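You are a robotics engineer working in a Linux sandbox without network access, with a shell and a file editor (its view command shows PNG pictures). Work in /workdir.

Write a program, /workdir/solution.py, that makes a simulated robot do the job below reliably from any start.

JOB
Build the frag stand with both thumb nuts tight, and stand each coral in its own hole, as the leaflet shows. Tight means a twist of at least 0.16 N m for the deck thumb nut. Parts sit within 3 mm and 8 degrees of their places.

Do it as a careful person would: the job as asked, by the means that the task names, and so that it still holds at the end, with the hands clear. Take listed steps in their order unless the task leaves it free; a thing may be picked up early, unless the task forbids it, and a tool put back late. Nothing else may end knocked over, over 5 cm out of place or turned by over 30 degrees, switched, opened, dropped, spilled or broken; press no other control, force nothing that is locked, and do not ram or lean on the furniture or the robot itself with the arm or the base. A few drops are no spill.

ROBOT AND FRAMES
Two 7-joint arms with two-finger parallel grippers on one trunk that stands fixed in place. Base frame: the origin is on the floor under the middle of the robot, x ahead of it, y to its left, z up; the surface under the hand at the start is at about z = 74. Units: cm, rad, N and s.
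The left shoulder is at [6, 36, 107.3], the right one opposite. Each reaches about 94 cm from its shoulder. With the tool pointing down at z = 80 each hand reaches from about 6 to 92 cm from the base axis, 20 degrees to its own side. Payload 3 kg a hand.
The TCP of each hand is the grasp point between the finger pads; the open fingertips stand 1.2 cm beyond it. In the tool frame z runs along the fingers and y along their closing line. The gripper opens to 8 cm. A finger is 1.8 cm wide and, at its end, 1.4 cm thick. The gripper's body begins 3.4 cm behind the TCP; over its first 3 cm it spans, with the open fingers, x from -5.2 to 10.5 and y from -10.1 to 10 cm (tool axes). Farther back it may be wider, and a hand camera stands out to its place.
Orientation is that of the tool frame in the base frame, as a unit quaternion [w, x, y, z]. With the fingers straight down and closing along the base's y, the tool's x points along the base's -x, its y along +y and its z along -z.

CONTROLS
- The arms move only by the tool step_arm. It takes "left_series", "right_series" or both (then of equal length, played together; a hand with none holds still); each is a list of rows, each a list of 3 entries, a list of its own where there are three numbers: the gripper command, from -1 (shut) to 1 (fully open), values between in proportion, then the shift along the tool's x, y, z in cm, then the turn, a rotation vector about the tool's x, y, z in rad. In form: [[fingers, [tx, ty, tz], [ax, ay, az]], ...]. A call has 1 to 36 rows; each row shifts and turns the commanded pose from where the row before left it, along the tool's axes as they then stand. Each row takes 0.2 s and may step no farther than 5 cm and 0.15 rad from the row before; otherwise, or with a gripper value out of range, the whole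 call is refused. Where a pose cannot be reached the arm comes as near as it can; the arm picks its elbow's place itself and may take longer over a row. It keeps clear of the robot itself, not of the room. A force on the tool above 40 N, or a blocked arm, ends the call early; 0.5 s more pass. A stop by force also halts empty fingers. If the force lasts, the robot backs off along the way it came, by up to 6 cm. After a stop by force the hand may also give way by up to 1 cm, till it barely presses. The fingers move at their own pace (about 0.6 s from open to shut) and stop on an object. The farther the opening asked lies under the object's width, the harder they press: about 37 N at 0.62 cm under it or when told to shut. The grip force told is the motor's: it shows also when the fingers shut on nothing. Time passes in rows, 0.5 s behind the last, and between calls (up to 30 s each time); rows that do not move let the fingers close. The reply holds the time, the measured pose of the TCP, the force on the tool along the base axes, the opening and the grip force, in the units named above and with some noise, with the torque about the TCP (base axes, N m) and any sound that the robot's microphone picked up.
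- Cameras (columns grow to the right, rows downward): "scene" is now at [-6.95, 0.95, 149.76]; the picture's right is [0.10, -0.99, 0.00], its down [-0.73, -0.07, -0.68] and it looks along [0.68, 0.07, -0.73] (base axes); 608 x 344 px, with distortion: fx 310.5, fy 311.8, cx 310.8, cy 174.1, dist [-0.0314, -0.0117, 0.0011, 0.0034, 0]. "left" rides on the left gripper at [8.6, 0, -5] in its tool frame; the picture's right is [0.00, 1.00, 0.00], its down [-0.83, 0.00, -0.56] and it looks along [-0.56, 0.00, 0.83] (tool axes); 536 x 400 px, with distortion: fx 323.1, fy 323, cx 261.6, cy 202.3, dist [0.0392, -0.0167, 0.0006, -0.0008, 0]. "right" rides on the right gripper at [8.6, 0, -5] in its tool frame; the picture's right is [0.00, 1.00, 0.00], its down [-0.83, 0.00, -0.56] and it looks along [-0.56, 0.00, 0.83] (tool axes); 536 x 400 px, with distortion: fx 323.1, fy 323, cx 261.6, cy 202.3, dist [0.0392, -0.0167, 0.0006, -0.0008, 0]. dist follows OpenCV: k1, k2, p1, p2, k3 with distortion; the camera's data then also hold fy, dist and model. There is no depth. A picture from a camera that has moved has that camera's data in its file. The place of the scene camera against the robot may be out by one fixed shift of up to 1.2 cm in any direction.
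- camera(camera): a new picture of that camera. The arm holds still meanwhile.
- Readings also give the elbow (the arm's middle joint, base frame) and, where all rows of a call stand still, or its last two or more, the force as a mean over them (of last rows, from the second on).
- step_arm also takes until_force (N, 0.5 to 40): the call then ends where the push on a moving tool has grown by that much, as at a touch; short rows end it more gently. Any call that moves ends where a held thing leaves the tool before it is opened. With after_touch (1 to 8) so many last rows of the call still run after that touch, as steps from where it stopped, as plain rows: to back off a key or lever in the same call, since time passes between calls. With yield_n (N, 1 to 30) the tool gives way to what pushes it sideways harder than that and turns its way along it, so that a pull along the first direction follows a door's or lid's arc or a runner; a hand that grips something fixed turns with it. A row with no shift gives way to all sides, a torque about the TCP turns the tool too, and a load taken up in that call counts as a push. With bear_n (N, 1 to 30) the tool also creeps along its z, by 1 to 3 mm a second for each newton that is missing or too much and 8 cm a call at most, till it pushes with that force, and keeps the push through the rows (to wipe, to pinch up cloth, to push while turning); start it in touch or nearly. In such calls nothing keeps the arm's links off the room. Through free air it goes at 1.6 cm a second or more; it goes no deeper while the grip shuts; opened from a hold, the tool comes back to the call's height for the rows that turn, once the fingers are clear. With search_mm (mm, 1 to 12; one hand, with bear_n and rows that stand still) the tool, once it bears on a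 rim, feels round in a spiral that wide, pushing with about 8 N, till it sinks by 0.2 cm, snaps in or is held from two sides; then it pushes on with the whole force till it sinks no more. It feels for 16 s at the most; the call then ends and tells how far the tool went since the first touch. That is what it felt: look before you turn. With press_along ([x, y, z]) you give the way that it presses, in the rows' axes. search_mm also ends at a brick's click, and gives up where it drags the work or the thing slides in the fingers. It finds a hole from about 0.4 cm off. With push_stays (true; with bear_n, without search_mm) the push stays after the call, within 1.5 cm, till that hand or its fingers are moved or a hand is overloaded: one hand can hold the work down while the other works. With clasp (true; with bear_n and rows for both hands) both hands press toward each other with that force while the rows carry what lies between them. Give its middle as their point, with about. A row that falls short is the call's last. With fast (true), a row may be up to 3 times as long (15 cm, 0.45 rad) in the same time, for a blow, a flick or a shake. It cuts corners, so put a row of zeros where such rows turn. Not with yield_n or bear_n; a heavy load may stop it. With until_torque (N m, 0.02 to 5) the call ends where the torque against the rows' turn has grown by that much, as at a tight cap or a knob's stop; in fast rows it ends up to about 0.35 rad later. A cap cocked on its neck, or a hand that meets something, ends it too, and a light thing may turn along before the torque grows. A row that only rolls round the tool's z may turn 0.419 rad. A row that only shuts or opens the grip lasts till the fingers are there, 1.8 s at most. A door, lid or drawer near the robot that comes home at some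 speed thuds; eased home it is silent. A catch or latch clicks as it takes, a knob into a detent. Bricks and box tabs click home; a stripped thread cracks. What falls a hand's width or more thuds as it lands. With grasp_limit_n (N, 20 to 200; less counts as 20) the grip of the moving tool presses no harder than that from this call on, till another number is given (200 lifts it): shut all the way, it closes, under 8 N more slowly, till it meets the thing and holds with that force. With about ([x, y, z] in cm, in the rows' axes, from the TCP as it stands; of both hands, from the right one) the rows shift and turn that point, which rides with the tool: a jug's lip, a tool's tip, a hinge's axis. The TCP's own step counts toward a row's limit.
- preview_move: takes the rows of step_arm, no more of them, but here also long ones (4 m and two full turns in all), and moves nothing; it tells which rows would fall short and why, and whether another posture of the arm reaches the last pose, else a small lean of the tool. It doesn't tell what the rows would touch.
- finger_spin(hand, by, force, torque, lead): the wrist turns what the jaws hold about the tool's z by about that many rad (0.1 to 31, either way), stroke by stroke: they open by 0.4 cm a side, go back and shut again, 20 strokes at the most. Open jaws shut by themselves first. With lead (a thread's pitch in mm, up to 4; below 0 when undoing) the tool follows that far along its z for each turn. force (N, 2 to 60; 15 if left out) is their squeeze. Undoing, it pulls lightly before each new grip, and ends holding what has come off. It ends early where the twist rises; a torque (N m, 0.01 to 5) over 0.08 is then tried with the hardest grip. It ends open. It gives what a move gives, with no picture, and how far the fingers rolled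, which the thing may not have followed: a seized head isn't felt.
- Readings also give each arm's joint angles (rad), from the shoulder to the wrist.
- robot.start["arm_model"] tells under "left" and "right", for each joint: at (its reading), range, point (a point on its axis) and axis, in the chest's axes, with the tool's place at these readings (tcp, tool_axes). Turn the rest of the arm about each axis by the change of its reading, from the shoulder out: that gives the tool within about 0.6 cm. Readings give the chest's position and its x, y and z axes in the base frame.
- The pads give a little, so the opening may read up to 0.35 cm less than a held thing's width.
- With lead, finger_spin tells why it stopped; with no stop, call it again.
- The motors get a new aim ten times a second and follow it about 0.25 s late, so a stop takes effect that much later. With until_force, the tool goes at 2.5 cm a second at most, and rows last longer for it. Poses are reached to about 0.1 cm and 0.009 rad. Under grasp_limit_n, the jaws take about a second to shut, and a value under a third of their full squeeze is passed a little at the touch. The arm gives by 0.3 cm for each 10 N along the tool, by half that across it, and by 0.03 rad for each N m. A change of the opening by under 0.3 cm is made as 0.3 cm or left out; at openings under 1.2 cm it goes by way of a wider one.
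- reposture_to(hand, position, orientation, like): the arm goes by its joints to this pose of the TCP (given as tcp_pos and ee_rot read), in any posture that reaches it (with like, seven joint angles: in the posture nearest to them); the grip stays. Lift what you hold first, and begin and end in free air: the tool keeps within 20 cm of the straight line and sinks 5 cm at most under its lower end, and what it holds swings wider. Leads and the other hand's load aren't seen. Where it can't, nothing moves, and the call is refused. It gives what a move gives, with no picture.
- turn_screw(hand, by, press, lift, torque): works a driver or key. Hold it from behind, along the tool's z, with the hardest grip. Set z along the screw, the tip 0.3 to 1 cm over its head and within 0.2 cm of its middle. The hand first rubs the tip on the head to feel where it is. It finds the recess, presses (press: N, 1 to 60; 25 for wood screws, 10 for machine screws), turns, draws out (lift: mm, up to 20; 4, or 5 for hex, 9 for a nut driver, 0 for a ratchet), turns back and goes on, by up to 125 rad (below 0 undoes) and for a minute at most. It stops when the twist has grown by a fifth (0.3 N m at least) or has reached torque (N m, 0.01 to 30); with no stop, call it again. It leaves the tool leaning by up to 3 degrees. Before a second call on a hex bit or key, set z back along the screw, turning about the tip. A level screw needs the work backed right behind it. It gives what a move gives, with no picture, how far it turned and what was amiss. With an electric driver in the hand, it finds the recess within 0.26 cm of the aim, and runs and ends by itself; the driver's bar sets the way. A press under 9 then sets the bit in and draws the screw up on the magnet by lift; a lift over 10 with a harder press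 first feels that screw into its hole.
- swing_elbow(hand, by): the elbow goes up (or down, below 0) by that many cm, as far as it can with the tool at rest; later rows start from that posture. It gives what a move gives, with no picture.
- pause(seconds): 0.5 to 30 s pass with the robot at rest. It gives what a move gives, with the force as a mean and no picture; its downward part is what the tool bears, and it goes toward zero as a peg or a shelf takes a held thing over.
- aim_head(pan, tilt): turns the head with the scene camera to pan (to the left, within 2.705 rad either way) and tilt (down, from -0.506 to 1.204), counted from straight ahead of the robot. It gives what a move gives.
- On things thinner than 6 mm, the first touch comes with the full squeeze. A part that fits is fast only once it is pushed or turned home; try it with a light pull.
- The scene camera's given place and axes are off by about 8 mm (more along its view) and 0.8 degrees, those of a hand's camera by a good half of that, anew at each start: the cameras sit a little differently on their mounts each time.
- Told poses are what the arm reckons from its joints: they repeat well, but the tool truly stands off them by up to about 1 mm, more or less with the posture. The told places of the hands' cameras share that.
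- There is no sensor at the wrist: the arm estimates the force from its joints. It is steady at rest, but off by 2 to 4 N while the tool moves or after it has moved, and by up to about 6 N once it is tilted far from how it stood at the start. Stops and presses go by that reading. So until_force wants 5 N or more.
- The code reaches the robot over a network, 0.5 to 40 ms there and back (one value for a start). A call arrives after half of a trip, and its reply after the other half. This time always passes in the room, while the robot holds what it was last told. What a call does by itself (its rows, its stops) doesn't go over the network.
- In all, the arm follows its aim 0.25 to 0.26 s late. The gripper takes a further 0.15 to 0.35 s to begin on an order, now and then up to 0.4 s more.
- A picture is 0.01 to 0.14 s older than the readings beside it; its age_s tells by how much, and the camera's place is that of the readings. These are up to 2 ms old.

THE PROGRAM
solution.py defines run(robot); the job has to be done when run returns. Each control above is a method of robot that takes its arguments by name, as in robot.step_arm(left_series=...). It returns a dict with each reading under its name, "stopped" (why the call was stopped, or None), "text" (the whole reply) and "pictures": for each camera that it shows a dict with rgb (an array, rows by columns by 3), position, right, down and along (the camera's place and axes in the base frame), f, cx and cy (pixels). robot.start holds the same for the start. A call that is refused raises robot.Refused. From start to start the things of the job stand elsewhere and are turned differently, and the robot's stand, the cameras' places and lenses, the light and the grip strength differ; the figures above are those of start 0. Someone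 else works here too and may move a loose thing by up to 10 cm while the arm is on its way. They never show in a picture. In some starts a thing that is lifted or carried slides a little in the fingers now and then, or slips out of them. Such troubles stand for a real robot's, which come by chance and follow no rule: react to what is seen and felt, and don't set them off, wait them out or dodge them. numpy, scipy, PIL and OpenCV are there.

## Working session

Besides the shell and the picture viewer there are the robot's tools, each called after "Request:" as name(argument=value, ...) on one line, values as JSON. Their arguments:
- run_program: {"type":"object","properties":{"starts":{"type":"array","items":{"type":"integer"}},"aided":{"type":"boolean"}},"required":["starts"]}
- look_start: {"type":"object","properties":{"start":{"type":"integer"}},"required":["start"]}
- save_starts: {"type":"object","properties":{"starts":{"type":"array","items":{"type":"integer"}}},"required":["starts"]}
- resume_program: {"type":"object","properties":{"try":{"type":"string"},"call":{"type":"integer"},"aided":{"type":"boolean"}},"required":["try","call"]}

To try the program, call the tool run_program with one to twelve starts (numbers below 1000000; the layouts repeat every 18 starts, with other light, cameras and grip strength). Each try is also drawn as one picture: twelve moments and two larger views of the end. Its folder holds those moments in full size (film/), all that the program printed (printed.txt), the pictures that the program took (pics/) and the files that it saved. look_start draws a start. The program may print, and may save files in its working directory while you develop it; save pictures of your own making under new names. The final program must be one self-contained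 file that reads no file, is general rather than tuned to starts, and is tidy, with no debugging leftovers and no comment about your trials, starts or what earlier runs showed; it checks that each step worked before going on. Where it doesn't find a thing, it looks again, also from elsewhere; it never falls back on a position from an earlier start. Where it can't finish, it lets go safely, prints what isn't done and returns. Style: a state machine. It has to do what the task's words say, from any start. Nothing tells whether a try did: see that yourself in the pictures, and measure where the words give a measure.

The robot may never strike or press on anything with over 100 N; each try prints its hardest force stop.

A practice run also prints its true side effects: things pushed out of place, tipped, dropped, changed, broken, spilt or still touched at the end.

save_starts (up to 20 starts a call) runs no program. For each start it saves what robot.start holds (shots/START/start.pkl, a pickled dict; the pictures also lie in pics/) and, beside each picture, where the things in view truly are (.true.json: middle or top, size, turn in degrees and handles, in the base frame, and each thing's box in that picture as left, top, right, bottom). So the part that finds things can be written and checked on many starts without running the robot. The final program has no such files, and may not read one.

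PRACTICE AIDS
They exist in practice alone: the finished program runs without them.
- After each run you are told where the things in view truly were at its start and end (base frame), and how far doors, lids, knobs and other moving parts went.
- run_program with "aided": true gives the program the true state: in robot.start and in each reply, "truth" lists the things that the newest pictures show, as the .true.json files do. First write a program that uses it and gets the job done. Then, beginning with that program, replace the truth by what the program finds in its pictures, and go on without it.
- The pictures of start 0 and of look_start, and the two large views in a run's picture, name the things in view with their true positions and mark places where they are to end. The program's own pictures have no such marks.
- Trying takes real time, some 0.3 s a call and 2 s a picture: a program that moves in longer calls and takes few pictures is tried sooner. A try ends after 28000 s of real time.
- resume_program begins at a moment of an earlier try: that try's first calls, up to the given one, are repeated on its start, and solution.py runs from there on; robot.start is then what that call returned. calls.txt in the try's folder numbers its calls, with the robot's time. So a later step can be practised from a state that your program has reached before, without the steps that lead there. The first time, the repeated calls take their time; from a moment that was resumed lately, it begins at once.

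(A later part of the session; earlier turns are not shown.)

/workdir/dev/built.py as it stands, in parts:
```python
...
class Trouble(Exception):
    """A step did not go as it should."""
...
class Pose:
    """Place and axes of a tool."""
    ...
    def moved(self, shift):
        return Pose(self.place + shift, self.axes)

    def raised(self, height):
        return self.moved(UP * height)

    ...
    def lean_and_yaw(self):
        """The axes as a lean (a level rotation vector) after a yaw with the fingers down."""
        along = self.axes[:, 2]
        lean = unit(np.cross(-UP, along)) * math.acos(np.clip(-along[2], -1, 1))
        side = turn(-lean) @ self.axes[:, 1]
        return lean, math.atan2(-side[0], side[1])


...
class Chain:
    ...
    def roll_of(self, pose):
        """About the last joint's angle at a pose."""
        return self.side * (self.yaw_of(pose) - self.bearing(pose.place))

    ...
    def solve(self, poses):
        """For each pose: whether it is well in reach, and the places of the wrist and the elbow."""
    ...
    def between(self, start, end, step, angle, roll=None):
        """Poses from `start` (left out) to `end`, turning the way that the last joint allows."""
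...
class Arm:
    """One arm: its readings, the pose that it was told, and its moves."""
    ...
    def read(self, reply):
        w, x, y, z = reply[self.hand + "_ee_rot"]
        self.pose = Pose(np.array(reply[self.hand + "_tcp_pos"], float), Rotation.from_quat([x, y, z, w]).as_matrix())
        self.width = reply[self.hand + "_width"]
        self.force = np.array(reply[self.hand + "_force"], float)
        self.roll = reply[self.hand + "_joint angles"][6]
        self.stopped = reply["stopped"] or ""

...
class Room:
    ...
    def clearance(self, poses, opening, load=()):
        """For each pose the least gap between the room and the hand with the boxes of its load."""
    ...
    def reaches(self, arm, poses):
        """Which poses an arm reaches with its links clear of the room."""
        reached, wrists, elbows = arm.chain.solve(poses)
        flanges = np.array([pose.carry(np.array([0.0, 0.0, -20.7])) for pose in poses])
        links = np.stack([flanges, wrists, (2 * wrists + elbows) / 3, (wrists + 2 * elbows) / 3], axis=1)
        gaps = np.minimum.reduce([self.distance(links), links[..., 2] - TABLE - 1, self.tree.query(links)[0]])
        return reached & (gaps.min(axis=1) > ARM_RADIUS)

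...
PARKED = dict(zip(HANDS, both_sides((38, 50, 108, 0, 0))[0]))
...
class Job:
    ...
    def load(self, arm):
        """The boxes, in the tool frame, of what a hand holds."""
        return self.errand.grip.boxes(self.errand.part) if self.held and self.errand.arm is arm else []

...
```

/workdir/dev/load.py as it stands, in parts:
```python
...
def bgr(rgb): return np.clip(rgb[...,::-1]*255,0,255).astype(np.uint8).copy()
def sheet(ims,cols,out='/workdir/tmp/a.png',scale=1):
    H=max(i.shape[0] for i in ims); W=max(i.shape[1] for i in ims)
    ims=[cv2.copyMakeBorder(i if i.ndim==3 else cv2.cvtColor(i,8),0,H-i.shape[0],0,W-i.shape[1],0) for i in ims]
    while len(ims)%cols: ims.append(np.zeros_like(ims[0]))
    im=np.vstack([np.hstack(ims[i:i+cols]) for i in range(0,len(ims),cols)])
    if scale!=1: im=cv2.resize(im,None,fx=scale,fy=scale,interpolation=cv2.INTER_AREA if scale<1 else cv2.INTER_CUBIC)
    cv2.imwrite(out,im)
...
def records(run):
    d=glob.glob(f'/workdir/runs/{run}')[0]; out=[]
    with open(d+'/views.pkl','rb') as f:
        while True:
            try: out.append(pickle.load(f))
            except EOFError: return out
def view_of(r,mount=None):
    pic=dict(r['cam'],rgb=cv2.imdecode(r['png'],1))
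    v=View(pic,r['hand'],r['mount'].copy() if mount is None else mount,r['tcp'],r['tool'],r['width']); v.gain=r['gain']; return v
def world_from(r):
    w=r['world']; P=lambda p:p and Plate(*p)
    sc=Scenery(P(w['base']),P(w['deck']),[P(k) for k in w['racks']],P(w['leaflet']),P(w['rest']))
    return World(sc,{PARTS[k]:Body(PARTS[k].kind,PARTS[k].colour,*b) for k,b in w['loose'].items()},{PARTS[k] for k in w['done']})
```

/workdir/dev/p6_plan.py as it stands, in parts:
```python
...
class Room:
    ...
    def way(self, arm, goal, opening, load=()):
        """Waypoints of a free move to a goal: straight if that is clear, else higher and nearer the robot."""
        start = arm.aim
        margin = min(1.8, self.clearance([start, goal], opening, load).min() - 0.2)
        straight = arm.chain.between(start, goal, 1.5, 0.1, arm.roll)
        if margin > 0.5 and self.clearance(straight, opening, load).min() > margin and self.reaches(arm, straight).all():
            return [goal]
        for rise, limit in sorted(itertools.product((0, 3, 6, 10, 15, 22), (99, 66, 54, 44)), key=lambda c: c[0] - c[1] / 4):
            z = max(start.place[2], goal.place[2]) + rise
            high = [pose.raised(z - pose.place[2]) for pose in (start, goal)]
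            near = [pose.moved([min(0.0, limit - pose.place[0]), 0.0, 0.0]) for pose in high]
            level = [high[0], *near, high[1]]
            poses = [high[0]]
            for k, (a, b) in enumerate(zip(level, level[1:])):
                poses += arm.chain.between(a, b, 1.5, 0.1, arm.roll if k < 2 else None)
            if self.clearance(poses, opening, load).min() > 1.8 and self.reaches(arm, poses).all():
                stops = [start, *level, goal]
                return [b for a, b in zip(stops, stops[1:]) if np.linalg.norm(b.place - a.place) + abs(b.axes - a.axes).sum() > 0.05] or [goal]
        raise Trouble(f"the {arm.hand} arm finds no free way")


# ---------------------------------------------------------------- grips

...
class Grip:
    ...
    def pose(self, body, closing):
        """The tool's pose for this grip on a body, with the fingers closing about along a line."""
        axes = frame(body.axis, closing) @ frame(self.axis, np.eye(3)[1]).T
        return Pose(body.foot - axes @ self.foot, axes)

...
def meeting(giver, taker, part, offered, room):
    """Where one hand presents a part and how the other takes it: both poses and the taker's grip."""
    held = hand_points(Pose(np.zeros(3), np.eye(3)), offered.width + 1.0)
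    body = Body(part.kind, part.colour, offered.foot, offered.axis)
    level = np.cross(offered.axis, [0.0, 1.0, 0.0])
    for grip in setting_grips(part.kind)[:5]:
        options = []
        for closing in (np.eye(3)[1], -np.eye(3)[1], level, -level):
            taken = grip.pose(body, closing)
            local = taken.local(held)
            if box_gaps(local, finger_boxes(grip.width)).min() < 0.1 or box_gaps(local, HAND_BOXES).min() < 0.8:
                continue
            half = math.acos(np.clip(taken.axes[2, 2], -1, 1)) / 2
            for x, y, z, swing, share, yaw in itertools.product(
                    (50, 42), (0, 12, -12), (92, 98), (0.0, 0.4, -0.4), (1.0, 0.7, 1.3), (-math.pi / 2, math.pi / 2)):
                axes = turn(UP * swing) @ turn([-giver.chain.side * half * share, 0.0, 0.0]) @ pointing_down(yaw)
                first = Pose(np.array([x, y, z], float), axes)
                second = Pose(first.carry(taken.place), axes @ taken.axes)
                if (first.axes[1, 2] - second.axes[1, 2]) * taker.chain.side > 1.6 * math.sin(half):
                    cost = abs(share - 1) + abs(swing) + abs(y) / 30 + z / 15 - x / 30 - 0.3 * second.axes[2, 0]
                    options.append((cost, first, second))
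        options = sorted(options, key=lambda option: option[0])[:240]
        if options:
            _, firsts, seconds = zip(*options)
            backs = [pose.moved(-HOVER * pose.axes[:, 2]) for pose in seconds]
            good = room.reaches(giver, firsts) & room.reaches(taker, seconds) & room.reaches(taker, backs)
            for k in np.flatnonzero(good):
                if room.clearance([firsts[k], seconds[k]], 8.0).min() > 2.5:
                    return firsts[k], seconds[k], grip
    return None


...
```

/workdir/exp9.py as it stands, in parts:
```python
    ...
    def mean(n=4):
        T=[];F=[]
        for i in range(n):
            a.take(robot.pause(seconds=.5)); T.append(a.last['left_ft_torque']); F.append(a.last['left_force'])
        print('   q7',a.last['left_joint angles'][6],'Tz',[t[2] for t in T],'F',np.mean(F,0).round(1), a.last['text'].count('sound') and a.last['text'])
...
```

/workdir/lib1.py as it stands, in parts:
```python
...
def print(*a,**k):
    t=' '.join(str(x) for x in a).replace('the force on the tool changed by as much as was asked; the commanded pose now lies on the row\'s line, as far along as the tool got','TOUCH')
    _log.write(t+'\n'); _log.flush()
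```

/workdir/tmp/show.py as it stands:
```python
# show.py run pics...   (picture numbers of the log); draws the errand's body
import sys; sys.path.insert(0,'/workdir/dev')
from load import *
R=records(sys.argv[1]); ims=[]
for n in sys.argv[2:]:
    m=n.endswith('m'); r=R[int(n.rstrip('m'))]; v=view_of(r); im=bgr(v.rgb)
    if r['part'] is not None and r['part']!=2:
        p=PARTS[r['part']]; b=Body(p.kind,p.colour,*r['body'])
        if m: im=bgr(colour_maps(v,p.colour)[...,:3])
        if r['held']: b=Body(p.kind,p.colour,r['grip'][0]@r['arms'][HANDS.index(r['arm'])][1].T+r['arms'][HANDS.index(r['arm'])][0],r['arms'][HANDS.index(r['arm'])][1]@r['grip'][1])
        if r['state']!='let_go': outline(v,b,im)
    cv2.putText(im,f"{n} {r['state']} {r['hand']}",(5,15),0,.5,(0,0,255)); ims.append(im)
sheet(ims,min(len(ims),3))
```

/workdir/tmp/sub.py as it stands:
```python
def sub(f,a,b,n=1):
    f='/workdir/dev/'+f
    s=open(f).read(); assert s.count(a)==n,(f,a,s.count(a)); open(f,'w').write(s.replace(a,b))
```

```bash
cd /workdir && grep -v '   \. \| pic ' runs/023_start72/log.txt | cut -c1-170 | sed -n '18,135p'
```

```text
  76.3 c51    load err [-0.09  0.18  0.06] tilt 0/0 moved [-0.  0. -0.] [-0.  0.  0.]
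  77.5 c52 == set_down black spacer
  87.2 c54    height -0.01 -> let_go
  87.2 c54 == let_go black spacer
  91.2 c58    follow [ 68.72   6.78 -66.29] share [0.64, 0.63] (array([0.02, 0.08]), -66.0)
  91.2 c58    placed score 0.96 err [0.1  0.24 0.  ] tilt 0/0
  91.2 c58 == choose black spacer
  91.2 c58    plan black spacer right lean 0 cost 0.3 open 3.75 at [46.51 -0.89 74.  ] tilt 0 home
  91.2 c58 == approach black spacer
  97.3 c61 !! TROUBLE approach the black spacer is not where it was score 0.55 share [0.64, 0.63]
  97.3 c61 == recover black spacer
 100.5 c62 == survey 
 124.0 c87    world Scenery(base=Plate(x=(68.68573872137542), y=(6.770260750961345), yaw=(-1.156722184938849), top=77.0), deck=Plate(x=(51.48617808633136), y=(2.207295331
 [('red dome cor', array([52.02, 22.33, 74.  ]), 0.0), ('orange polyp', array([53.72, 28.1 , 74.  ]), 0.0), ('yellow dome ', array([ 50.84, -22.42,  74.  ]), 0.0), ('yell
 124.0 c87    cpu 7
 124.0 c87 == choose 
 124.0 c87    plan black spacer right lean 10 cost 0.4 open 3.75 at [46.52 -0.89 74.  ] tilt 0 home
 124.0 c87 == approach black spacer
 136.1 c90    sight shift 0.32 score 0.61 err [-0.29  0.18  0.  ] tilt 0/0
 136.1 c90 == take black spacer
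 137.3 c92    sight shift 0.03 score 0.61 err [-0.31  0.2   0.  ] tilt 0/0
 142.9 c97 == carry black spacer
 145.1 c98    put cost 0.0 open 3.05
 145.1 c98 == line_up black spacer
 145.9 c100    follow [ 68.68   6.69 -66.43] share [0.72, 0.72] (array([-0.02, -0.01]), -66.0)
 145.9 c100    load err [-0.25  0.26 -0.02] tilt 0/0 moved [ 0. -0.  0.] [ 0.  0. -0.]
 146.9 c102    follow [ 68.7    6.69 -66.44] share [0.71, 0.71] (array([ 0.  , -0.01]), -66.0)
 146.9 c102    load err [-0.27  0.22 -0.02] tilt 0/0 moved [ 0. -0. -0.] [0. 0. 0.]
 148.1 c103 == set_down black spacer
 159.1 c105    height -0.00 -> let_go
 159.1 c105 == let_go black spacer
 162.7 c109    follow [ 68.68   6.68 -66.39] share [0.73, 0.73] (array([-0.02, -0.02]), -66.0)
 162.7 c109    placed score 0.61 err [0.09 0.11 0.  ] tilt 0/0
 162.7 c109 == choose black spacer
 162.7 c109    plan white deck right lean 0 cost 0.2 open 6.6 at [51.49  2.21 75.8 ] tilt 0 home
 162.7 c109 == approach white deck
 167.0 c111    follow [ 51.47   2.16 -86.62] share [0.89, 0.9] (array([-0.03,  0.06]), -87.0)
 167.0 c111    sight shift 0.05 score 0.61 
 167.0 c111 == take white deck
 168.2 c113    follow [ 51.48   2.14 -86.57] share [0.9, 0.9] (array([-0.02,  0.04]), -87.0)
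 168.2 c113    sight shift 0.01 score 0.61 
 174.3 c118 == carry white deck
 176.1 c119    put cost 0.0 open 5.9
 176.1 c119 == line_up white deck
 176.9 c121    follow [ 68.67   6.67 -66.34] share [0.9, 0.9] (array([-0.03, -0.03]), -66.0)
 177.9 c123    follow [ 68.67   6.67 -66.33] share [0.8, 0.8] (array([-0.03, -0.03]), -66.0)
 179.1 c124 == set_down white deck
 190.6 c126    height -0.00 -> let_go
 190.6 c126 == let_go white deck
 194.3 c130    follow [ 68.47   6.44 -67.25] share [0.5, 0.51] (array([-0.23, -0.06]), -67.0)
 194.3 c130    placed score 0.61 
 194.3 c130 == choose white deck
 194.3 c130    plan blue nut left lean 0 cost 0.2 open 4.0 at [78.32 44.94 74.  ] tilt 0 home
 194.3 c130 == approach blue nut
 201.8 c133    sight shift 0.15 score 0.94 err [-0.19  0.24  0.05] tilt 0/0
 201.8 c133 == take blue nut
 203.8 c135    sight shift 0.01 score 0.95 err [-0.2   0.23  0.05] tilt 0/0
 209.4 c140 == carry blue nut
 211.4 c141    put cost 0.0 open 3.3
 211.4 c141 == line_up blue nut
 212.1 c143    follow [ 68.64   6.59 -66.74] share [0.55, 0.55] (array([-0.06,  0.09]), -67.0)
 212.1 c143    load err [-0.12  0.24  0.02] tilt 0/0 moved [ 0. -0.  0.] [-0. -0. -0.]
 213.2 c145    follow [ 68.67   6.63 -66.98] share [0.68, 0.68] (array([-0.03,  0.13]), -67.0)
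 213.2 c145    load err [-0.06  0.26 -0.03] tilt 0/0 moved [-0. -0. -0.] [-0.  0. -0.]
 215.2 c147 == start_nut blue nut
 226.2 c157    height 0.09 -> tighten
 226.2 c157 == tighten blue nut
 371.0 c185 == let_go blue nut
 373.4 c188    follow [ 68.46   6.95 -66.09] share [0.5, 0.5] (array([-0.04,  0.15]), -67.0)
 373.4 c188    placed score 0.95 err [-0.11  0.21  0.6 ] tilt 0/0
 373.4 c188 == choose blue nut
 373.4 c188    plan blue nut right lean 0 cost 0.3 open 4.0 at [ 52.16 -32.6   74.  ] tilt 0 home
 373.4 c188 == approach blue nut
 381.6 c191    sight shift 0.06 score 0.96 err [-14.12 -53.16  -7.75] tilt 0/0
 381.6 c191 == take blue nut
 382.8 c193    sight shift 0.02 score 0.97 err [-14.14 -53.16  -7.75] tilt 0/0
 388.3 c198 == carry blue nut
 390.9 c199    put cost 0.0 open 3.3
 390.9 c199 == line_up blue nut
 391.7 c201    follow [ 68.47   6.81 -67.44] share [0.51, 0.51] (array([-0.03,  0.01]), -67.0)
 391.7 c201    load err [ 10.91 -24.48   5.98] tilt 0/0 moved [ 0. -0. -0.] [ 0. -0. -0.]
 392.7 c203    follow [ 68.5    6.78 -67.25] share [0.6, 0.6] (array([-0.  , -0.02]), -67.0)
 392.7 c203    load err [ 10.61 -24.89   3.08] tilt 0/0 moved [0. 0. 0.] [ 0. -0. -0.]
 393.7 c204 == start_nut blue nut
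 395.4 c205    height 0.06 -> tighten
 395.4 c205 == tighten blue nut
 614.7 c240 == let_go blue nut
 617.2 c243    follow [ 68.22   6.75 -68.37] share [0.72, 0.73] (array([-0.28, -0.05]), -69.0)
 617.2 c243    placed score 0.97 err [  9.85 -25.11   0.6 ] tilt 0/0
 617.2 c243 == choose blue nut
 617.2 c243    plan purple branch coral right lean -10 cost 0.5 open 4.45 at [ 83.64 -20.07  74.  ] tilt 0 home
 617.2 c243 == approach purple branch coral
 619.1 c245    sight shift 0.10 score 0.89 err [ 0.07 -0.07  0.  ] tilt 0/0
 619.1 c245 == take purple branch coral
 620.3 c247    sight shift 0.02 score 0.9 err [ 0.07 -0.05  0.  ] tilt 0/0
 626.6 c252 == carry purple branch coral
 630.6 c253    put cost 0.0 open 3.75
 630.6 c253 == line_up purple branch coral
 631.3 c255    follow [ 68.24   6.75 -68.77] share [0.61, 0.61] (array([-0.26, -0.05]), -69.0)
 631.3 c255    load err [-0.    0.07  0.08] tilt 0/0 moved [-0. -0.  0.] [ 0. -0.  0.]
 632.4 c257    follow [ 68.22   6.73 -69.15] share [0.46, 0.47] (array([-0.28, -0.07]), -69.0)
 632.4 c257    load err [-0.05  0.13 -0.01] tilt 0/0 moved [ 0.  0. -0.] [0. 0. 0.]
 633.5 c258 == set_down purple branch coral
 636.3 c259    height 0.21 -> let_go
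 636.3 c259 == let_go purple branch coral
 640.3 c263    follow [ 68.2    6.7  -69.74] share [0.49, 0.49] (array([-0.3, -0.1]), -69.0)
 640.3 c263    placed score 0.89 err [ 0.09 -0.06  0.  ] tilt 0/0
 640.3 c263 == choose purple branch coral
 640.3 c263    plan green branch coral right lean 0 cost 0.0 open 4.45 at [ 64.24 -14.43  74.  ] tilt 0 home
 640.3 c263 == approach green branch coral
 642.8 c265    sight shift 0.04 score 0.89 err [ 0.   -0.04  0.  ] tilt 0/0
 642.8 c265 == take green branch coral
 644.0 c267    sight shift 0.02 score 0.9 err [-0.   -0.03  0.  ] tilt 0/0
 649.8 c272 == carry green branch coral
 652.0 c273    put cost 0.0 open 3.75
 652.0 c273 == line_up green branch coral
 652.8 c275    follow [ 68.24   6.78 -68.96] share [0.53, 0.53] (array([-0.26, -0.02]), -69.0)
 652.8 c275    load err [0.07 0.01 0.05] tilt 0/0 moved [ 0. -0. -0.] [-0. -0.  0.]
```

View /workdir/runs/023_start72/film.png

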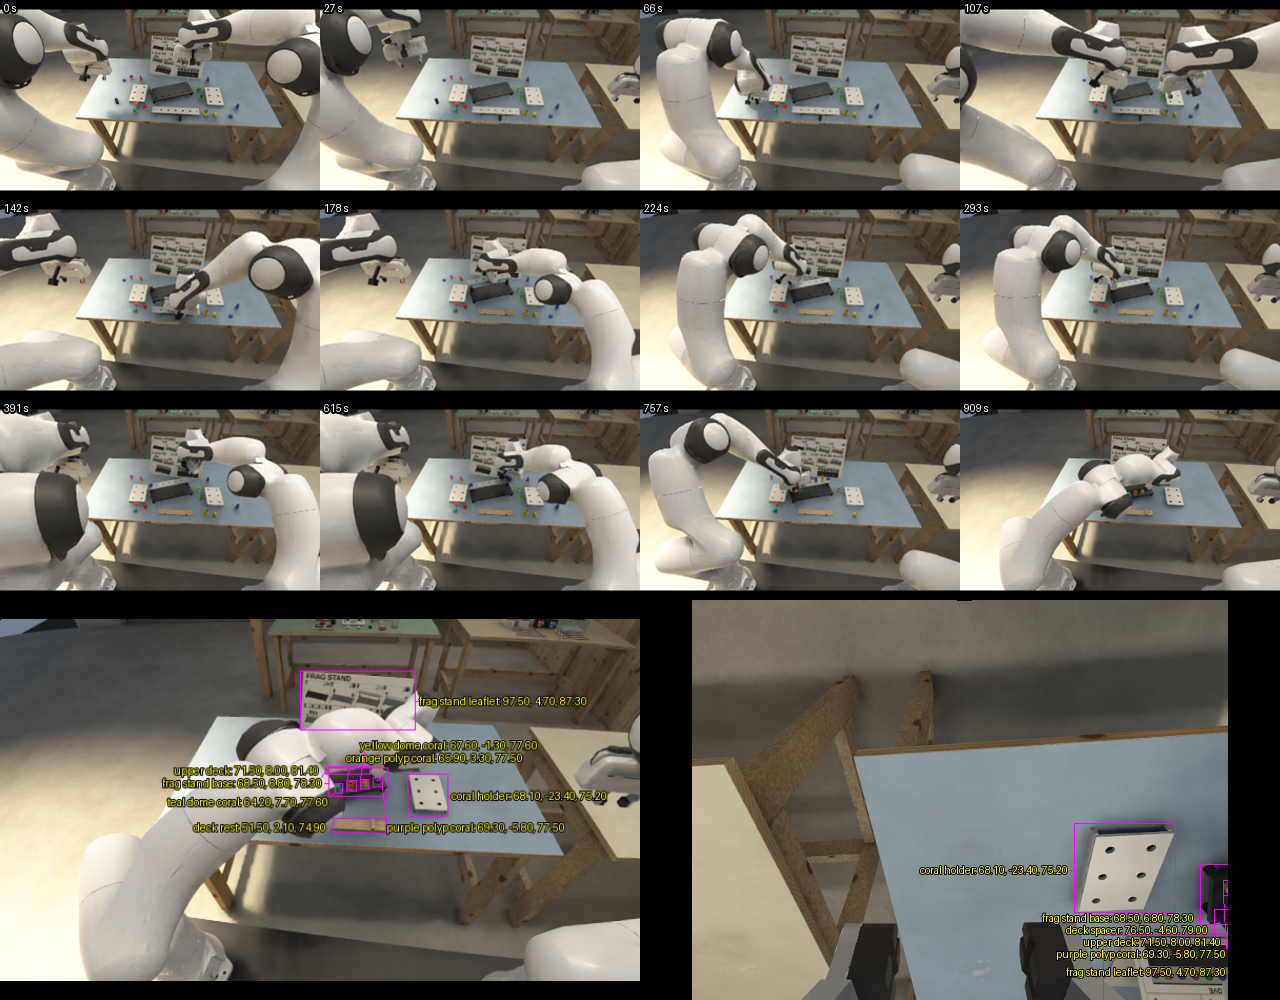

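```bash
cd /workdir && grep -v '   \. \| pic \|== \|load err\|follow' runs/023_start72/log.txt | cut -c1-150 | sed -n '48,120p'; grep -n 'c15[0-9] \|c16[0-9] \|c17[0-9] \|c18[0-5] ' runs/023_start72/log.txt | cut -c1-230
```

```text
 644.0 c267    sight shift 0.02 score 0.9 err [-0.   -0.03  0.  ] tilt 0/0
 652.0 c273    put cost 0.0 open 3.75
 658.1 c279    height 0.00 -> let_go
 662.2 c283    placed score 0.9 err [ 0.02 -0.11 -0.  ] tilt 0/0
 662.2 c283    plan pink branch coral left lean 0 cost 0.2 open 4.45 at [78.8  31.15 74.  ] tilt 0 home
 670.3 c286    sight shift 0.04 score 0.88 err [-0.04  0.14  0.  ] tilt 0/0
 671.5 c288    sight shift 0.02 score 0.89 err [-0.03  0.13  0.  ] tilt 0/0
 680.6 c294    put cost 0.0 open 3.75
 686.7 c300    height 0.24 -> let_go
 690.3 c304    placed score 0.88 err [-0.02  0.07  0.  ] tilt 0/0
 690.3 c304    plan blue branch coral right lean 0 cost 0.3 open 4.45 at [ 58.55 -37.    74.  ] tilt 0 home
 696.6 c307    sight shift 0.02 score 0.9 err [0.03 0.11 0.  ] tilt 0/0
 697.9 c309    sight shift 0.02 score 0.91 err [0.05 0.12 0.  ] tilt 0/0
 708.6 c316    put cost 0.0 open 3.75
 715.4 c323    height -0.04 -> let_go
 719.0 c327    placed score 0.91 err [0.03 0.02 0.  ] tilt 0/0
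 719.0 c327    plan yellow branch coral right lean 0 cost 0.0 open 4.45 at [ 51.39 -16.83  74.  ] tilt 0 home
 721.9 c329    sight shift 0.02 score 0.89 err [-0.01  0.05  0.  ] tilt 0/0
 723.1 c331    sight shift 0.03 score 0.89 err [-0.02  0.07  0.  ] tilt 0/0
 731.5 c338    put cost 0.0 open 3.75
 737.8 c344    height -0.00 -> let_go
 741.7 c348    placed score 0.91 err [-0.08  0.02  0.  ] tilt 0/0
 741.7 c348    plan red dome coral left lean 0 cost 0.3 open 4.45 at [52.02 22.33 74.  ] tilt 0 home
 748.0 c351    sight shift 0.05 score 0.93 err [-0.09  0.18  0.  ] tilt 0/0
 749.2 c353    sight shift 0.01 score 0.94 err [-0.08  0.18  0.  ] tilt 0/0
 756.4 c359    put cost 0.1 open 3.75
 762.4 c365    height -0.03 -> let_go
 766.4 c369    placed score 0.96 err [-0.12  0.05  0.  ] tilt 0/0
 766.4 c369    plan green polyp coral right lean -20 cost 2.6 open 4.45 at [ 72.83 -13.25  74.  ] tilt 0 home
 773.9 c372    sight shift 0.05 score 0.9 err [-0.01  0.03  0.  ] tilt 0/0
 775.1 c374    sight shift 0.03 score 0.89 err [-0.01  0.05  0.  ] tilt 0/0
 784.0 c380    put cost 1.5 open 3.75
 790.5 c386    height -0.02 -> let_go
 794.5 c390    placed score 0.92 err [-0.01  0.06  0.  ] tilt 0/0
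 794.5 c390    plan teal dome coral left lean -20 cost 2.7 open 4.45 at [48.19 28.03 74.  ] tilt 0 home
 801.9 c393    sight shift 0.05 score 0.89 err [0.01 0.08 0.  ] tilt 0/0
 803.3 c395    sight shift 0.06 score 0.91 err [0.04 0.03 0.  ] tilt 0/0
 813.0 c401    put cost 1.6 open 3.75
 820.6 c409    height 0.08 -> let_go
 824.2 c413    placed score 0.96 err [0.01 0.1  0.  ] tilt 0/0
 824.2 c413    plan orange polyp coral left lean 0 cost 2.6 open 4.45 at [53.72 28.1  74.  ] tilt 0 home
 828.5 c415    sight shift 0.02 score 0.92 err [-0.09  0.09  0.  ] tilt 0/0
 829.7 c417    sight shift 0.03 score 0.93 err [-0.07  0.11  0.  ] tilt 0/0
 837.7 c423    put cost 2.5 open 3.3000000000000003
 843.9 c429    height 0.03 -> let_go
 847.5 c433    placed score 0.93 err [0.07 0.   0.  ] tilt 0/0
 847.5 c433    plan yellow dome coral right lean -20 cost 2.6 open 4.45 at [ 50.84 -22.42  74.  ] tilt 0 home
 855.4 c436    sight shift 0.01 score 0.94 err [-0.06 -0.02  0.  ] tilt 0/0
 856.7 c438    sight shift 0.05 score 0.95 err [-0.02 -0.    0.  ] tilt 0/0
 866.1 c445    put cost 1.8 open 3.75
 874.2 c453    height -0.00 -> let_go
 878.2 c457    placed score 0.96 err [0.02 0.02 0.  ] tilt 0/0
 878.2 c457    plan purple polyp coral left lean 20 cost 1.6 open 4.45 at [81.   39.56 74.  ] tilt 0 home
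 885.5 c460    sight shift 0.08 score 0.9 err [-0.02  0.16  0.  ] tilt 0/0
 886.8 c462    sight shift 0.03 score 0.91 err [-0.02  0.13  0.  ] tilt 0/0
 898.2 c469    put cost 0.6 open 3.75
 904.6 c475    height 0.00 -> let_go
 908.5 c479    placed score 0.91 err [0.06 0.13 0.  ] tilt 0/0
 908.5 c479 !! TROUBLE survey the left arm finds no free way score 0.91 share [0.68, 0.68]
 908.5 c479 !! TROUBLE survey the left arm finds no free way score 0.91 share [0.68, 0.68]
 908.5 c479 !! TROUBLE survey the left arm finds no free way score 0.91 share [0.68, 0.68]
 908.5 c479 !! TROUBLE survey the left arm finds no free way score 0.91 share [0.68, 0.68]
 908.5 c479 !! TROUBLE survey the left arm finds no free way score 0.91 share [0.68, 0.68]
 908.5 c479 !! TROUBLE survey the left arm finds no free way score 0.91 share [0.68, 0.68]
 908.5 c479 !! TROUBLE survey the left arm finds no free way score 0.91 share [0.68, 0.68]
 908.5 c479 !! TROUBLE survey the left arm finds no free way score 0.91 share [0.68, 0.68]
 908.5 c479 !! TROUBLE survey the left arm finds no free way score 0.91 share [0.68, 0.68]
 908.5 c479 !! TROUBLE survey the left arm finds no free way score 0.91 share [0.68, 0.68]
 908.5 c479 !! TROUBLE survey the left arm finds no free way score 0.91 share [0.68, 0.68]
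 908.5 c479 !! TROUBLE survey the left arm finds no free way score 0.91 share [0.68, 0.68]
 908.5 c479 !! TROUBLE survey the left arm finds no free way score 0.91 share [0.68, 0.68]
 908.5 c479 !! TROUBLE survey the left arm finds no free way score 0.91 share [0.68, 0.68]
 908.5 c479 !! TROUBLE survey the left arm finds no free way score 0.91 share [0.68, 0.68]
232: 218.2 c150    . step l n1 p[66.82, 20.41, 85.02] f[-1.2, -1.9, -0.2] w2.37 q7 -0.567   
233: 219.8 c151    . step l n8 p[66.83, 20.44, 84.41] f[-0.5, -1.3, 0.2] w2.37 q7 -0.569 {'until_force': 5.0} stopped in row 6 (left hand): TOUCH 
234: 220.6 c152    . step l n1 p[66.87, 20.44, 84.95] f[-0.1, -0.7, -1.1] w2.37 q7 -0.567   
235: 221.3 c153    . step l n1 p[66.68, 20.55, 84.96] f[-0.1, -1.0, -1.0] w2.37 q7 -0.565   
236: 222.9 c154    . step l n8 p[66.73, 20.51, 84.4] f[0.5, -0.5, -0.3] w2.37 q7 -0.565 {'until_force': 5.0} stopped in row 6 (left hand): TOUCH 
237: 223.7 c155    . step l n1 p[66.7, 20.56, 84.97] f[0.5, 0.4, -1.6] w2.37 q7 -0.564   
238: 224.4 c156    . step l n1 p[66.44, 20.56, 84.94] f[0.7, 0.5, -0.4] w2.37 q7 -0.555   
239: 226.2 c157    . step l n8 p[66.41, 20.54, 84.15] f[-0.4, -0.1, -1.1] w2.34 q7 -0.562 {'until_force': 5.0} stopped in row 6 (left hand): TOUCH 
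240: 226.2 c157    height 0.09 -> tighten
241: 226.2 c157 == tighten blue nut
242: 226.9 c158    . step l n1 p[66.41, 20.54, 84.15] f[-0.3, -0.4, -1.0] w2.34 q7 -0.562   
243: 229.3 c159    . step l n7 p[66.36, 20.49, 84.08] f[2.9, -1.0, 0.0] w2.34 q7 -3.094 {'until_torque': 0.25}  
244: 230.4 c160    . step l n1 p[66.35, 20.57, 84.08] f[0.7, 1.5, -0.4] w3.15 q7 -3.098   
245: 233.5 c161    . step l n12 p[66.36, 20.49, 84.05] f[0.4, -1.1, -0.2] w3.15 q7 1.3   
246: 234.5 c162    . step l n1 p[66.37, 20.57, 84.04] f[-0.3, -0.8, -0.5] w2.34 q7 1.292   
247: 237.8 c163    . step l n12 p[66.39, 20.6, 83.94] f[1.5, -0.8, -1.8] w2.34 q7 -2.915 {'until_torque': 0.25}  
248: 238.9 c164    . step l n1 p[66.39, 20.6, 83.94] f[0.7, 0.1, -1.8] w3.22 q7 -2.913   
249: 241.9 c165    . step l n12 p[66.38, 20.51, 83.99] f[-0.5, 0.2, -1.8] w3.22 q7 1.314   
250: 243.2 c166    . step l n1 p[66.4, 20.55, 83.97] f[-0.7, 0.1, -1.1] w2.42 q7 1.312   
251: 246.3 c167    . step l n12 p[66.38, 20.56, 83.87] f[-0.8, 1.0, 0.8] w2.42 q7 -2.908 {'until_torque': 0.25}  
252: 247.4 c168    . step l n1 p[66.37, 20.56, 83.87] f[-0.7, 1.2, 0.4] w3.22 q7 -2.909   
253: 250.3 c169    . step l n12 p[66.33, 20.52, 83.83] f[-1.7, -0.7, -0.2] w3.22 q7 1.318   
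254: 251.3 c170    . step l n1 p[66.36, 20.49, 83.81] f[-2.1, -2.0, 0.4] w2.34 q7 1.312   
255: 254.7 c171    . step l n12 p[66.42, 20.56, 83.71] f[1.5, -0.6, 0.7] w2.34 q7 -2.913 {'until_torque': 0.25}  
256: 255.9 c172    . step l n1 p[66.42, 20.56, 83.71] f[1.4, -0.3, 0.7] w3.25 q7 -2.913   
257: 258.8 c173    . step l n12 p[66.42, 20.61, 83.69] f[0.7, -0.4, 0.0] w3.25 q7 1.314   
258: 259.9 c174    . step l n1 p[66.4, 20.61, 83.69] f[0.2, -0.9, -0.3] w2.42 q7 1.304   
259: 262.9 c175    . step l n12 p[66.38, 20.62, 83.58] f[-3.5, -1.5, 0.0] w2.42 q7 -2.916 {'until_torque': 0.25}  
260: 264.6 c176    . step l n1 p[66.42, 20.52, 83.63] f[-0.9, -2.2, -0.7] w3.22 q7 -2.908   
261: 267.5 c177    . step l n12 p[66.35, 20.49, 83.61] f[0.7, 0.1, -1.0] w3.22 q7 1.306   
262: 268.6 c178    . step l n1 p[66.36, 20.52, 83.66] f[0.3, -0.5, -0.6] w2.34 q7 1.306   
263: 270.2 c179    . step l n12 p[66.35, 20.59, 83.6] f[-1.5, -0.8, -0.1] w2.34 q7 0.155 {'until_torque': 0.25} stopped in row 4 (left hand): the torque grew by the amount asked; the commanded pose is now the measured one 
264: 271.6 c180    . step l n1 p[66.35, 20.59, 83.6] f[-1.1, -0.9, -0.1] w3.25 q7 0.155   
265: 273.2 c181    . step l n5 p[66.39, 20.59, 83.63] f[-2.7, 0.0, -0.7] w3.25 q7 1.639   
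266: 292.9 c182    . fing l n0 p[66.32, 20.63, 83.46] f[0.2, 0.3, 0.2] w3.85 q7 -0.86 {'by': 6.0, 'lead': 1.0, 'torque': 0.25}  ['fingers rolled: 6.004', 'strokes: 3']
267: 313.0 c183    . fing l n0 p[66.27, 20.63, 83.35] f[-1.6, -1.2, -0.5] w3.85 q7 -3.339 {'by': 6.0, 'lead': 1.0, 'torque': 0.25}  ['fingers rolled: 6.004', 'strokes: 3']
268: 348.2 c184    . fing l n0 p[66.25, 20.59, 83.25] f[-0.5, -0.8, -1.3] w3.82 q7 -2.59 {'by': 6.0, 'lead': 1.0, 'torque': 0.25} the twist at the wrist rose to the torque asked for ['fingers rolled: 2.461', 'strokes: 4']
269: 371.0 c185    . fing l n0 p[66.29, 20.64, 83.24] f[-0.7, 0.4, 0.1] w3.85 q7 -2.456 {'by': 1.5, 'lead': 1.0, 'torque': 0.25} the twist at the wrist rose to the torque asked for ['fingers rolled: 0.873', 'strokes: 3']
270: 371.0 c185 == let_go blue nut
```

```bash
cd /workdir && grep -n 'c2[0-3][0-9] \|c240 ' runs/023_start72/log.txt | cut -c1-260 | tail -22; grep 'c4[6-7][0-9] ' runs/023_start72/log.txt | cut -c1-200 | head -40; tail -5 runs/023_start72/calls.txt
```

```text
323: 427.5 c220    . step r n1 p[76.95, -4.28, 83.83] f[1.6, -1.4, 0.3] w3.2 q7 1.536   
324: 430.6 c221    . step r n12 p[76.92, -4.29, 83.78] f[0.6, -2.6, -0.8] w3.2 q7 -3.084   
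325: 431.6 c222    . step r n1 p[76.94, -4.31, 83.81] f[0.0, -3.2, 0.0] w2.42 q7 -3.084   
326: 434.5 c223    . step r n12 p[76.96, -4.34, 83.73] f[-0.3, -2.7, 1.5] w2.42 q7 1.527 {'until_torque': 0.25}  
327: 436.0 c224    . step r n1 p[76.96, -4.34, 83.73] f[0.3, -2.2, -0.9] w3.22 q7 1.527   
328: 438.9 c225    . step r n12 p[76.97, -4.36, 83.7] f[1.1, -2.2, -0.9] w3.22 q7 -3.074   
329: 440.1 c226    . step r n1 p[77.01, -4.34, 83.73] f[-0.4, -4.3, -0.3] w2.39 q7 -3.07   
330: 445.0 c227    . step r n12 p[76.99, -4.31, 83.67] f[0.9, -3.4, 2.8] w2.37 q7 1.539 {'until_torque': 0.25}  
331: 446.5 c228    . step r n1 p[77.0, -4.32, 83.56] f[1.2, -2.6, -1.2] w3.17 q7 1.531   
332: 449.4 c229    . step r n12 p[77.01, -4.34, 83.61] f[2.4, -2.9, 0.8] w3.17 q7 -3.087   
333: 450.5 c230    . step r n1 p[77.02, -4.33, 83.6] f[3.0, -3.0, -0.4] w2.34 q7 -3.075   
334: 453.6 c231    . step r n12 p[76.99, -4.32, 83.52] f[-0.2, -2.7, 1.5] w2.34 q7 1.548 {'until_torque': 0.25}  
335: 455.2 c232    . step r n1 p[76.99, -4.32, 83.45] f[0.0, -3.1, -1.5] w3.25 q7 1.55   
336: 457.2 c233    . step r n7 p[76.93, -4.21, 83.47] f[0.0, -3.4, -1.5] w3.25 q7 -0.904   
337: 486.6 c234    . fing r n0 p[76.86, -4.35, 83.45] f[1.3, -1.7, -1.2] w3.74 q7 -1.129 {'by': 6.0, 'lead': 1.0, 'torque': 0.25}  ['fingers rolled: 6.004', 'strokes: 4']
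338: 529.0 c235    . fing r n0 p[76.76, -4.5, 83.28] f[-0.1, -2.5, 0.1] w3.67 q7 -2.644 {'by': 6.0, 'lead': 1.0, 'torque': 0.25} the twist at the wrist rose to the torque asked for ['fingers rolled: 5.411', 'strokes: 6']
339: 537.7 c236    . fing r n0 p[76.77, -4.47, 83.26] f[2.2, -1.4, -0.8] w3.77 q7 -1.232 {'by': 1.5, 'lead': 1.0, 'torque': 0.25}  ['fingers rolled: 1.501', 'strokes: 2']
340: 573.5 c237    . fing r n0 p[76.57, -4.55, 83.19] f[0.8, 0.1, -0.8] w3.82 q7 -0.735 {'by': 6.0, 'lead': 1.0, 'torque': 0.25} the twist at the wrist rose to the torque asked for ['fingers rolled: 3.403', 'strokes: 5']
341: 590.3 c238    . fing r n0 p[76.49, -4.57, 83.17] f[0.8, -2.1, 0.9] w3.77 q7 0.874 {'by': 1.5, 'lead': 1.0, 'torque': 0.25}  ['fingers rolled: 1.501', 'strokes: 3']
342: 602.7 c239    . fing r n0 p[76.51, -4.6, 83.17] f[1.9, -0.9, -1.0] w3.77 q7 0.918 {'by': 6.0, 'lead': 1.0, 'torque': 0.25} the twist at the wrist rose to the torque asked for ['fingers rolled: 0.035', 'strokes: 2']
343: 614.7 c240    . fing r n0 p[76.53, -4.66, 83.19] f[2.1, -1.5, -2.0] w3.77 q7 0.937 {'by': 1.5, 'lead': 1.0, 'torque': 0.25} the twist at the wrist rose to the torque asked for ['fingers rolled: 0.017', 'strokes: 2']
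344: 614.7 c240 == let_go blue nut
 885.5 c460    pic 112 left
 885.5 c460    sight shift 0.08 score 0.9 err [-0.02  0.16  0.  ] tilt 0/0
 885.5 c460 == take purple polyp coral
 886.8 c461    . step l n3 p[81.11, 39.48, 79.42] f[-1.2, 0.3, 0.5] w4.47 q7 -1.271   
 886.8 c462    pic 113 left
 886.8 c462    sight shift 0.03 score 0.91 err [-0.02  0.13  0.  ] tilt 0/0
 887.6 c463    . step l n1 p[81.12, 39.57, 78.64] f[-0.9, 0.7, -0.5] w4.47 q7 -1.267   
 888.3 c464    . step l n1 p[81.13, 39.47, 78.68] f[-1.2, 0.5, -1.0] w4.47 q7 -1.267   
 889.6 c465    . step l n4 p[81.15, 39.43, 77.18] f[-1.3, -1.2, 0.0] w4.47 q7 -1.258 {'until_force': 8.0}  
 891.3 c466    . step l n1 p[81.15, 39.42, 77.18] f[-1.3, -1.2, 0.0] w2.86 q7 -1.258   
 892.6 c467    . step l n4 p[81.14, 39.34, 79.28] f[0.4, -1.4, -2.1] w2.86 q7 -1.265 {'until_force': 12.0}  
 893.6 c468    . step l n2 p[81.13, 39.32, 84.21] f[-0.7, -0.3, -0.3] w2.86 q7 -1.293   
 893.6 c468 == carry purple polyp coral
 898.2 c469    . step l n19 p[69.24, -5.83, 85.19] f[0.8, -0.6, -0.3] w2.86 q7 -1.283   
 898.2 c469    put cost 0.6 open 3.75
 898.2 c469 == line_up purple polyp coral
 899.0 c470    . step l n1 p[69.25, -5.85, 85.15] f[0.7, -0.5, 0.2] w2.86 q7 -1.283   
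 899.0 c471    pic 114 left
 899.0 c471    follow [ 68.5    6.9  -68.87] share [0.69, 0.69] (array([0. , 0.1]), -69.0)
 899.0 c471    load err [-0.01  0.16 -0.03] tilt 0/0 moved [-0. -0.  0.] [ 0. -0. -0.]
 900.0 c472    . step l n2 p[69.39, -5.74, 82.42] f[-0.2, 0.5, 1.4] w2.86 q7 -1.295   
 900.0 c473    pic 115 left
 900.0 c473    follow [ 68.45   6.82 -68.71] share [0.69, 0.69] (array([-0.05,  0.02]), -69.0)
 900.0 c473    load err [0.03 0.07 0.04] tilt 0/0 moved [-0. -0. -0.] [ 0. -0.  0.]
 901.3 c474    . step l n3 p[69.33, -5.79, 80.72] f[-0.3, 1.3, 1.6] w2.86 q7 -1.286   
 901.3 c474 == set_down purple polyp coral
 904.6 c475    . step l n14 p[69.34, -5.85, 78.58] f[0.0, 1.1, 1.1] w2.86 q7 -1.276 {'until_force': 5.0} stopped in row 14 (left hand): TOUCH 
 904.6 c475    height 0.00 -> let_go
 904.6 c475 == let_go purple polyp coral
 906.0 c476    . step l n1 p[69.34, -5.85, 78.58] f[0.0, 0.9, 1.3] w3.77 q7 -1.276   
 907.6 c477    . step l n5 p[69.29, -5.86, 81.12] f[-1.1, 1.1, -0.6] w3.77 q7 -1.283 {'until_force': 10.0}  
 908.5 c478    . step l n2 p[69.32, -5.81, 85.52] f[-0.3, 1.2, 0.7] w3.77 q7 -1.295   
 908.5 c479    pic 116 left
 908.5 c479    follow [ 68.49   6.86 -68.88] share [0.68, 0.68] (array([-0.01,  0.06]), -69.0)
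 908.5 c479    placed score 0.91 err [0.06 0.13 0.  ] tilt 0/0
 908.5 c479 == choose purple polyp coral
 908.5 c479 == survey 
 908.5 c479 !! TROUBLE survey the left arm finds no free way score 0.91 share [0.68, 0.68]
 908.5 c479 == recover 
 908.5 c479 == survey 
475 904.6 s step_arm
476 906.0 s step_arm
477 907.6 s step_arm
478 908.5 s step_arm
479 908.5 s camera
```

```bash
cd /workdir && cat > tmp/t30.py <<'E'
import sys; sys.path.insert(0,'/workdir/dev')
from load import *
R=records('023_start72'); r=R[-1]; w=world_from(r)
st=pickle.load(open('/workdir/shots/0/start.pkl','rb'))
class Rb: start=st
a=Arm(Rb,'left'); a.aim=a.pose=Pose(r['tcp'],r['tool']); a.roll=-1.295
room=w.room(); goal=PARKED['left']
print(a.aim.lean_and_yaw(), a.chain.roll_of(a.aim), a.chain.roll_of(goal), a.chain.low,a.chain.high)
for z in (0,3,6,10,15,22):
    p=a.aim.raised(z); print(z,a.chain.solve([p]),room.reaches(a,[p]),room.clearance([p],8.0))
ps=a.chain.between(a.aim.raised(22.5),goal,4,.3,a.roll)
print(room.reaches(a,ps),room.clearance(ps,8))
E
python3 tmp/t30.py
```

```text
(array([ 0.33, -0.12,  0.  ]), -1.9244664813136563) -1.340849333699651 -0.41203344805691966 [-2.86 -1.73 -2.86  0.1  -2.86 -0.58 -3.65] [2.86 1.73 2.86 3.04 2.86 3.12 2.08]
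0 (array([ True]), array([[ 60.48,  -6.57, 106.19]]), array([[ 30.14,  16.09, 116.61]])) [ True] [1.93]
3 (array([ True]), array([[ 60.41,  -6.64, 109.15]]), array([[ 29.8 ,  16.35, 117.94]])) [ True] [4.37]
6 (array([ True]), array([[ 60.33,  -6.72, 112.12]]), array([[ 29.49,  16.6 , 119.03]])) [ True] [5.89]
10 (array([ True]), array([[ 60.22,  -6.84, 116.06]]), array([[ 29.16,  16.87, 120.08]])) [ True] [9.]
15 (array([ True]), array([[ 60.05,  -7.03, 120.97]]), array([[ 29.  ,  17.03, 120.6 ]])) [ True] [9.]
22 (array([False]), array([[ 60.32,  -7.46, 123.9 ]]), array([[ 29.7 ,  16.54, 118.5 ]])) [False] [9.]
[ True  True  True  True  True  True  True  True  True  True  True  True  True  True  True  True] [9. 9. 9. 9. 9. 9. 9. 9. 9. 9. 9. 9. 9. 9. 9. 9.]
```

```bash
cd /workdir && python3 - <<'E'
import sys; sys.path.insert(0,'tmp')
from sub import sub
s=open('dev/p6_plan.py').read()
a=s.index('        for rise, limit in sorted(itertools.product((0, 3, 6, 10, 15, 22)')
b=s.index('# ---------------------------------------------------------------- grips')
s=s[:a]+'''        options = []
        for rise, limit in sorted(itertools.product((0, 3, 6, 10, 15, 22, 30), (99, 66, 54, 44)), key=lambda c: c[0] - c[1] / 4):
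            z = min(start.place[2], goal.place[2]) + rise
            high = [pose.raised(max(0.0, z - pose.place[2])) for pose in (start, goal)]
            near = [pose.moved([min(0.0, limit - pose.place[0]), 0.0, 0.0]) for pose in high]
            level = [high[0], *near, high[1]]
            poses = [high[0]]
            for k, (a, b) in enumerate(zip(level, level[1:])):
                poses += arm.chain.between(a, b, 1.5, 0.1, arm.roll if k < 2 else None)
            gap = self.clearance(poses, opening, load).min()
            if gap > 0.6:
                options.append((max(0.0, 1.8 - gap) + 3 * (1 - self.reaches(arm, poses).mean()), level))
                if options[-1][0] == 0:
                    break
        if not options:
            raise Trouble(f"the {arm.hand} arm finds no free way")
        stops = [start, *min(options, key=lambda option: option[0])[1], goal]
        return [b for a, b in zip(stops, stops[1:]) if np.linalg.norm(b.place - a.place) + abs(b.axes - a.axes).sum() > 0.05] or [goal]


'''+s[b:]
open('dev/p6_plan.py','w').write(s)
E
python3 tmp/show.py 023_start72 25 25m 22 23 114 115
```

```text
(no output)
```

View /workdir/tmp/a.png

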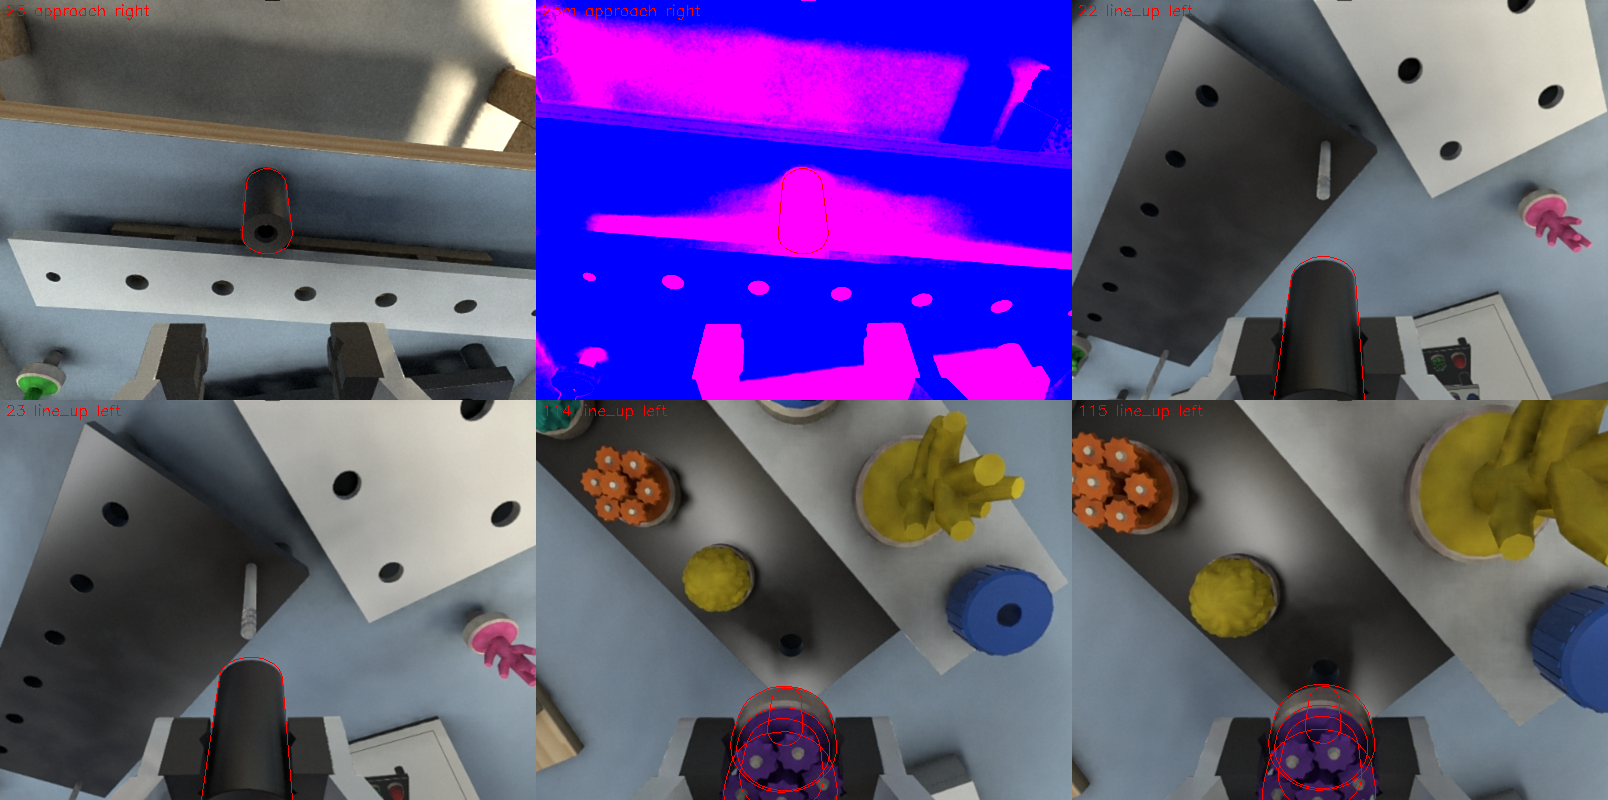

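```bash
cd /workdir && cat > tmp/t31.py <<'E'
import sys; sys.path.insert(0,'/workdir/dev')
from load import *
R=records('023_start72'); ims=[]; last=None
for n,r in enumerate(R):
    if r['state']=='line_up' and r['part']!=last:
        last=r['part']; v=view_of(r); im=bgr(v.rgb)[200:,140:400]; im=cv2.resize(im,None,fx=1.5,fy=1.5,interpolation=cv2.INTER_CUBIC)
        cv2.putText(im,f"{n} {round(math.degrees(r['grip'][1][0]))}",(5,15),0,.5,(0,0,255)); ims.append(im)
sheet(ims,4)
E
python3 tmp/t31.py
```

```text
(no output)
```

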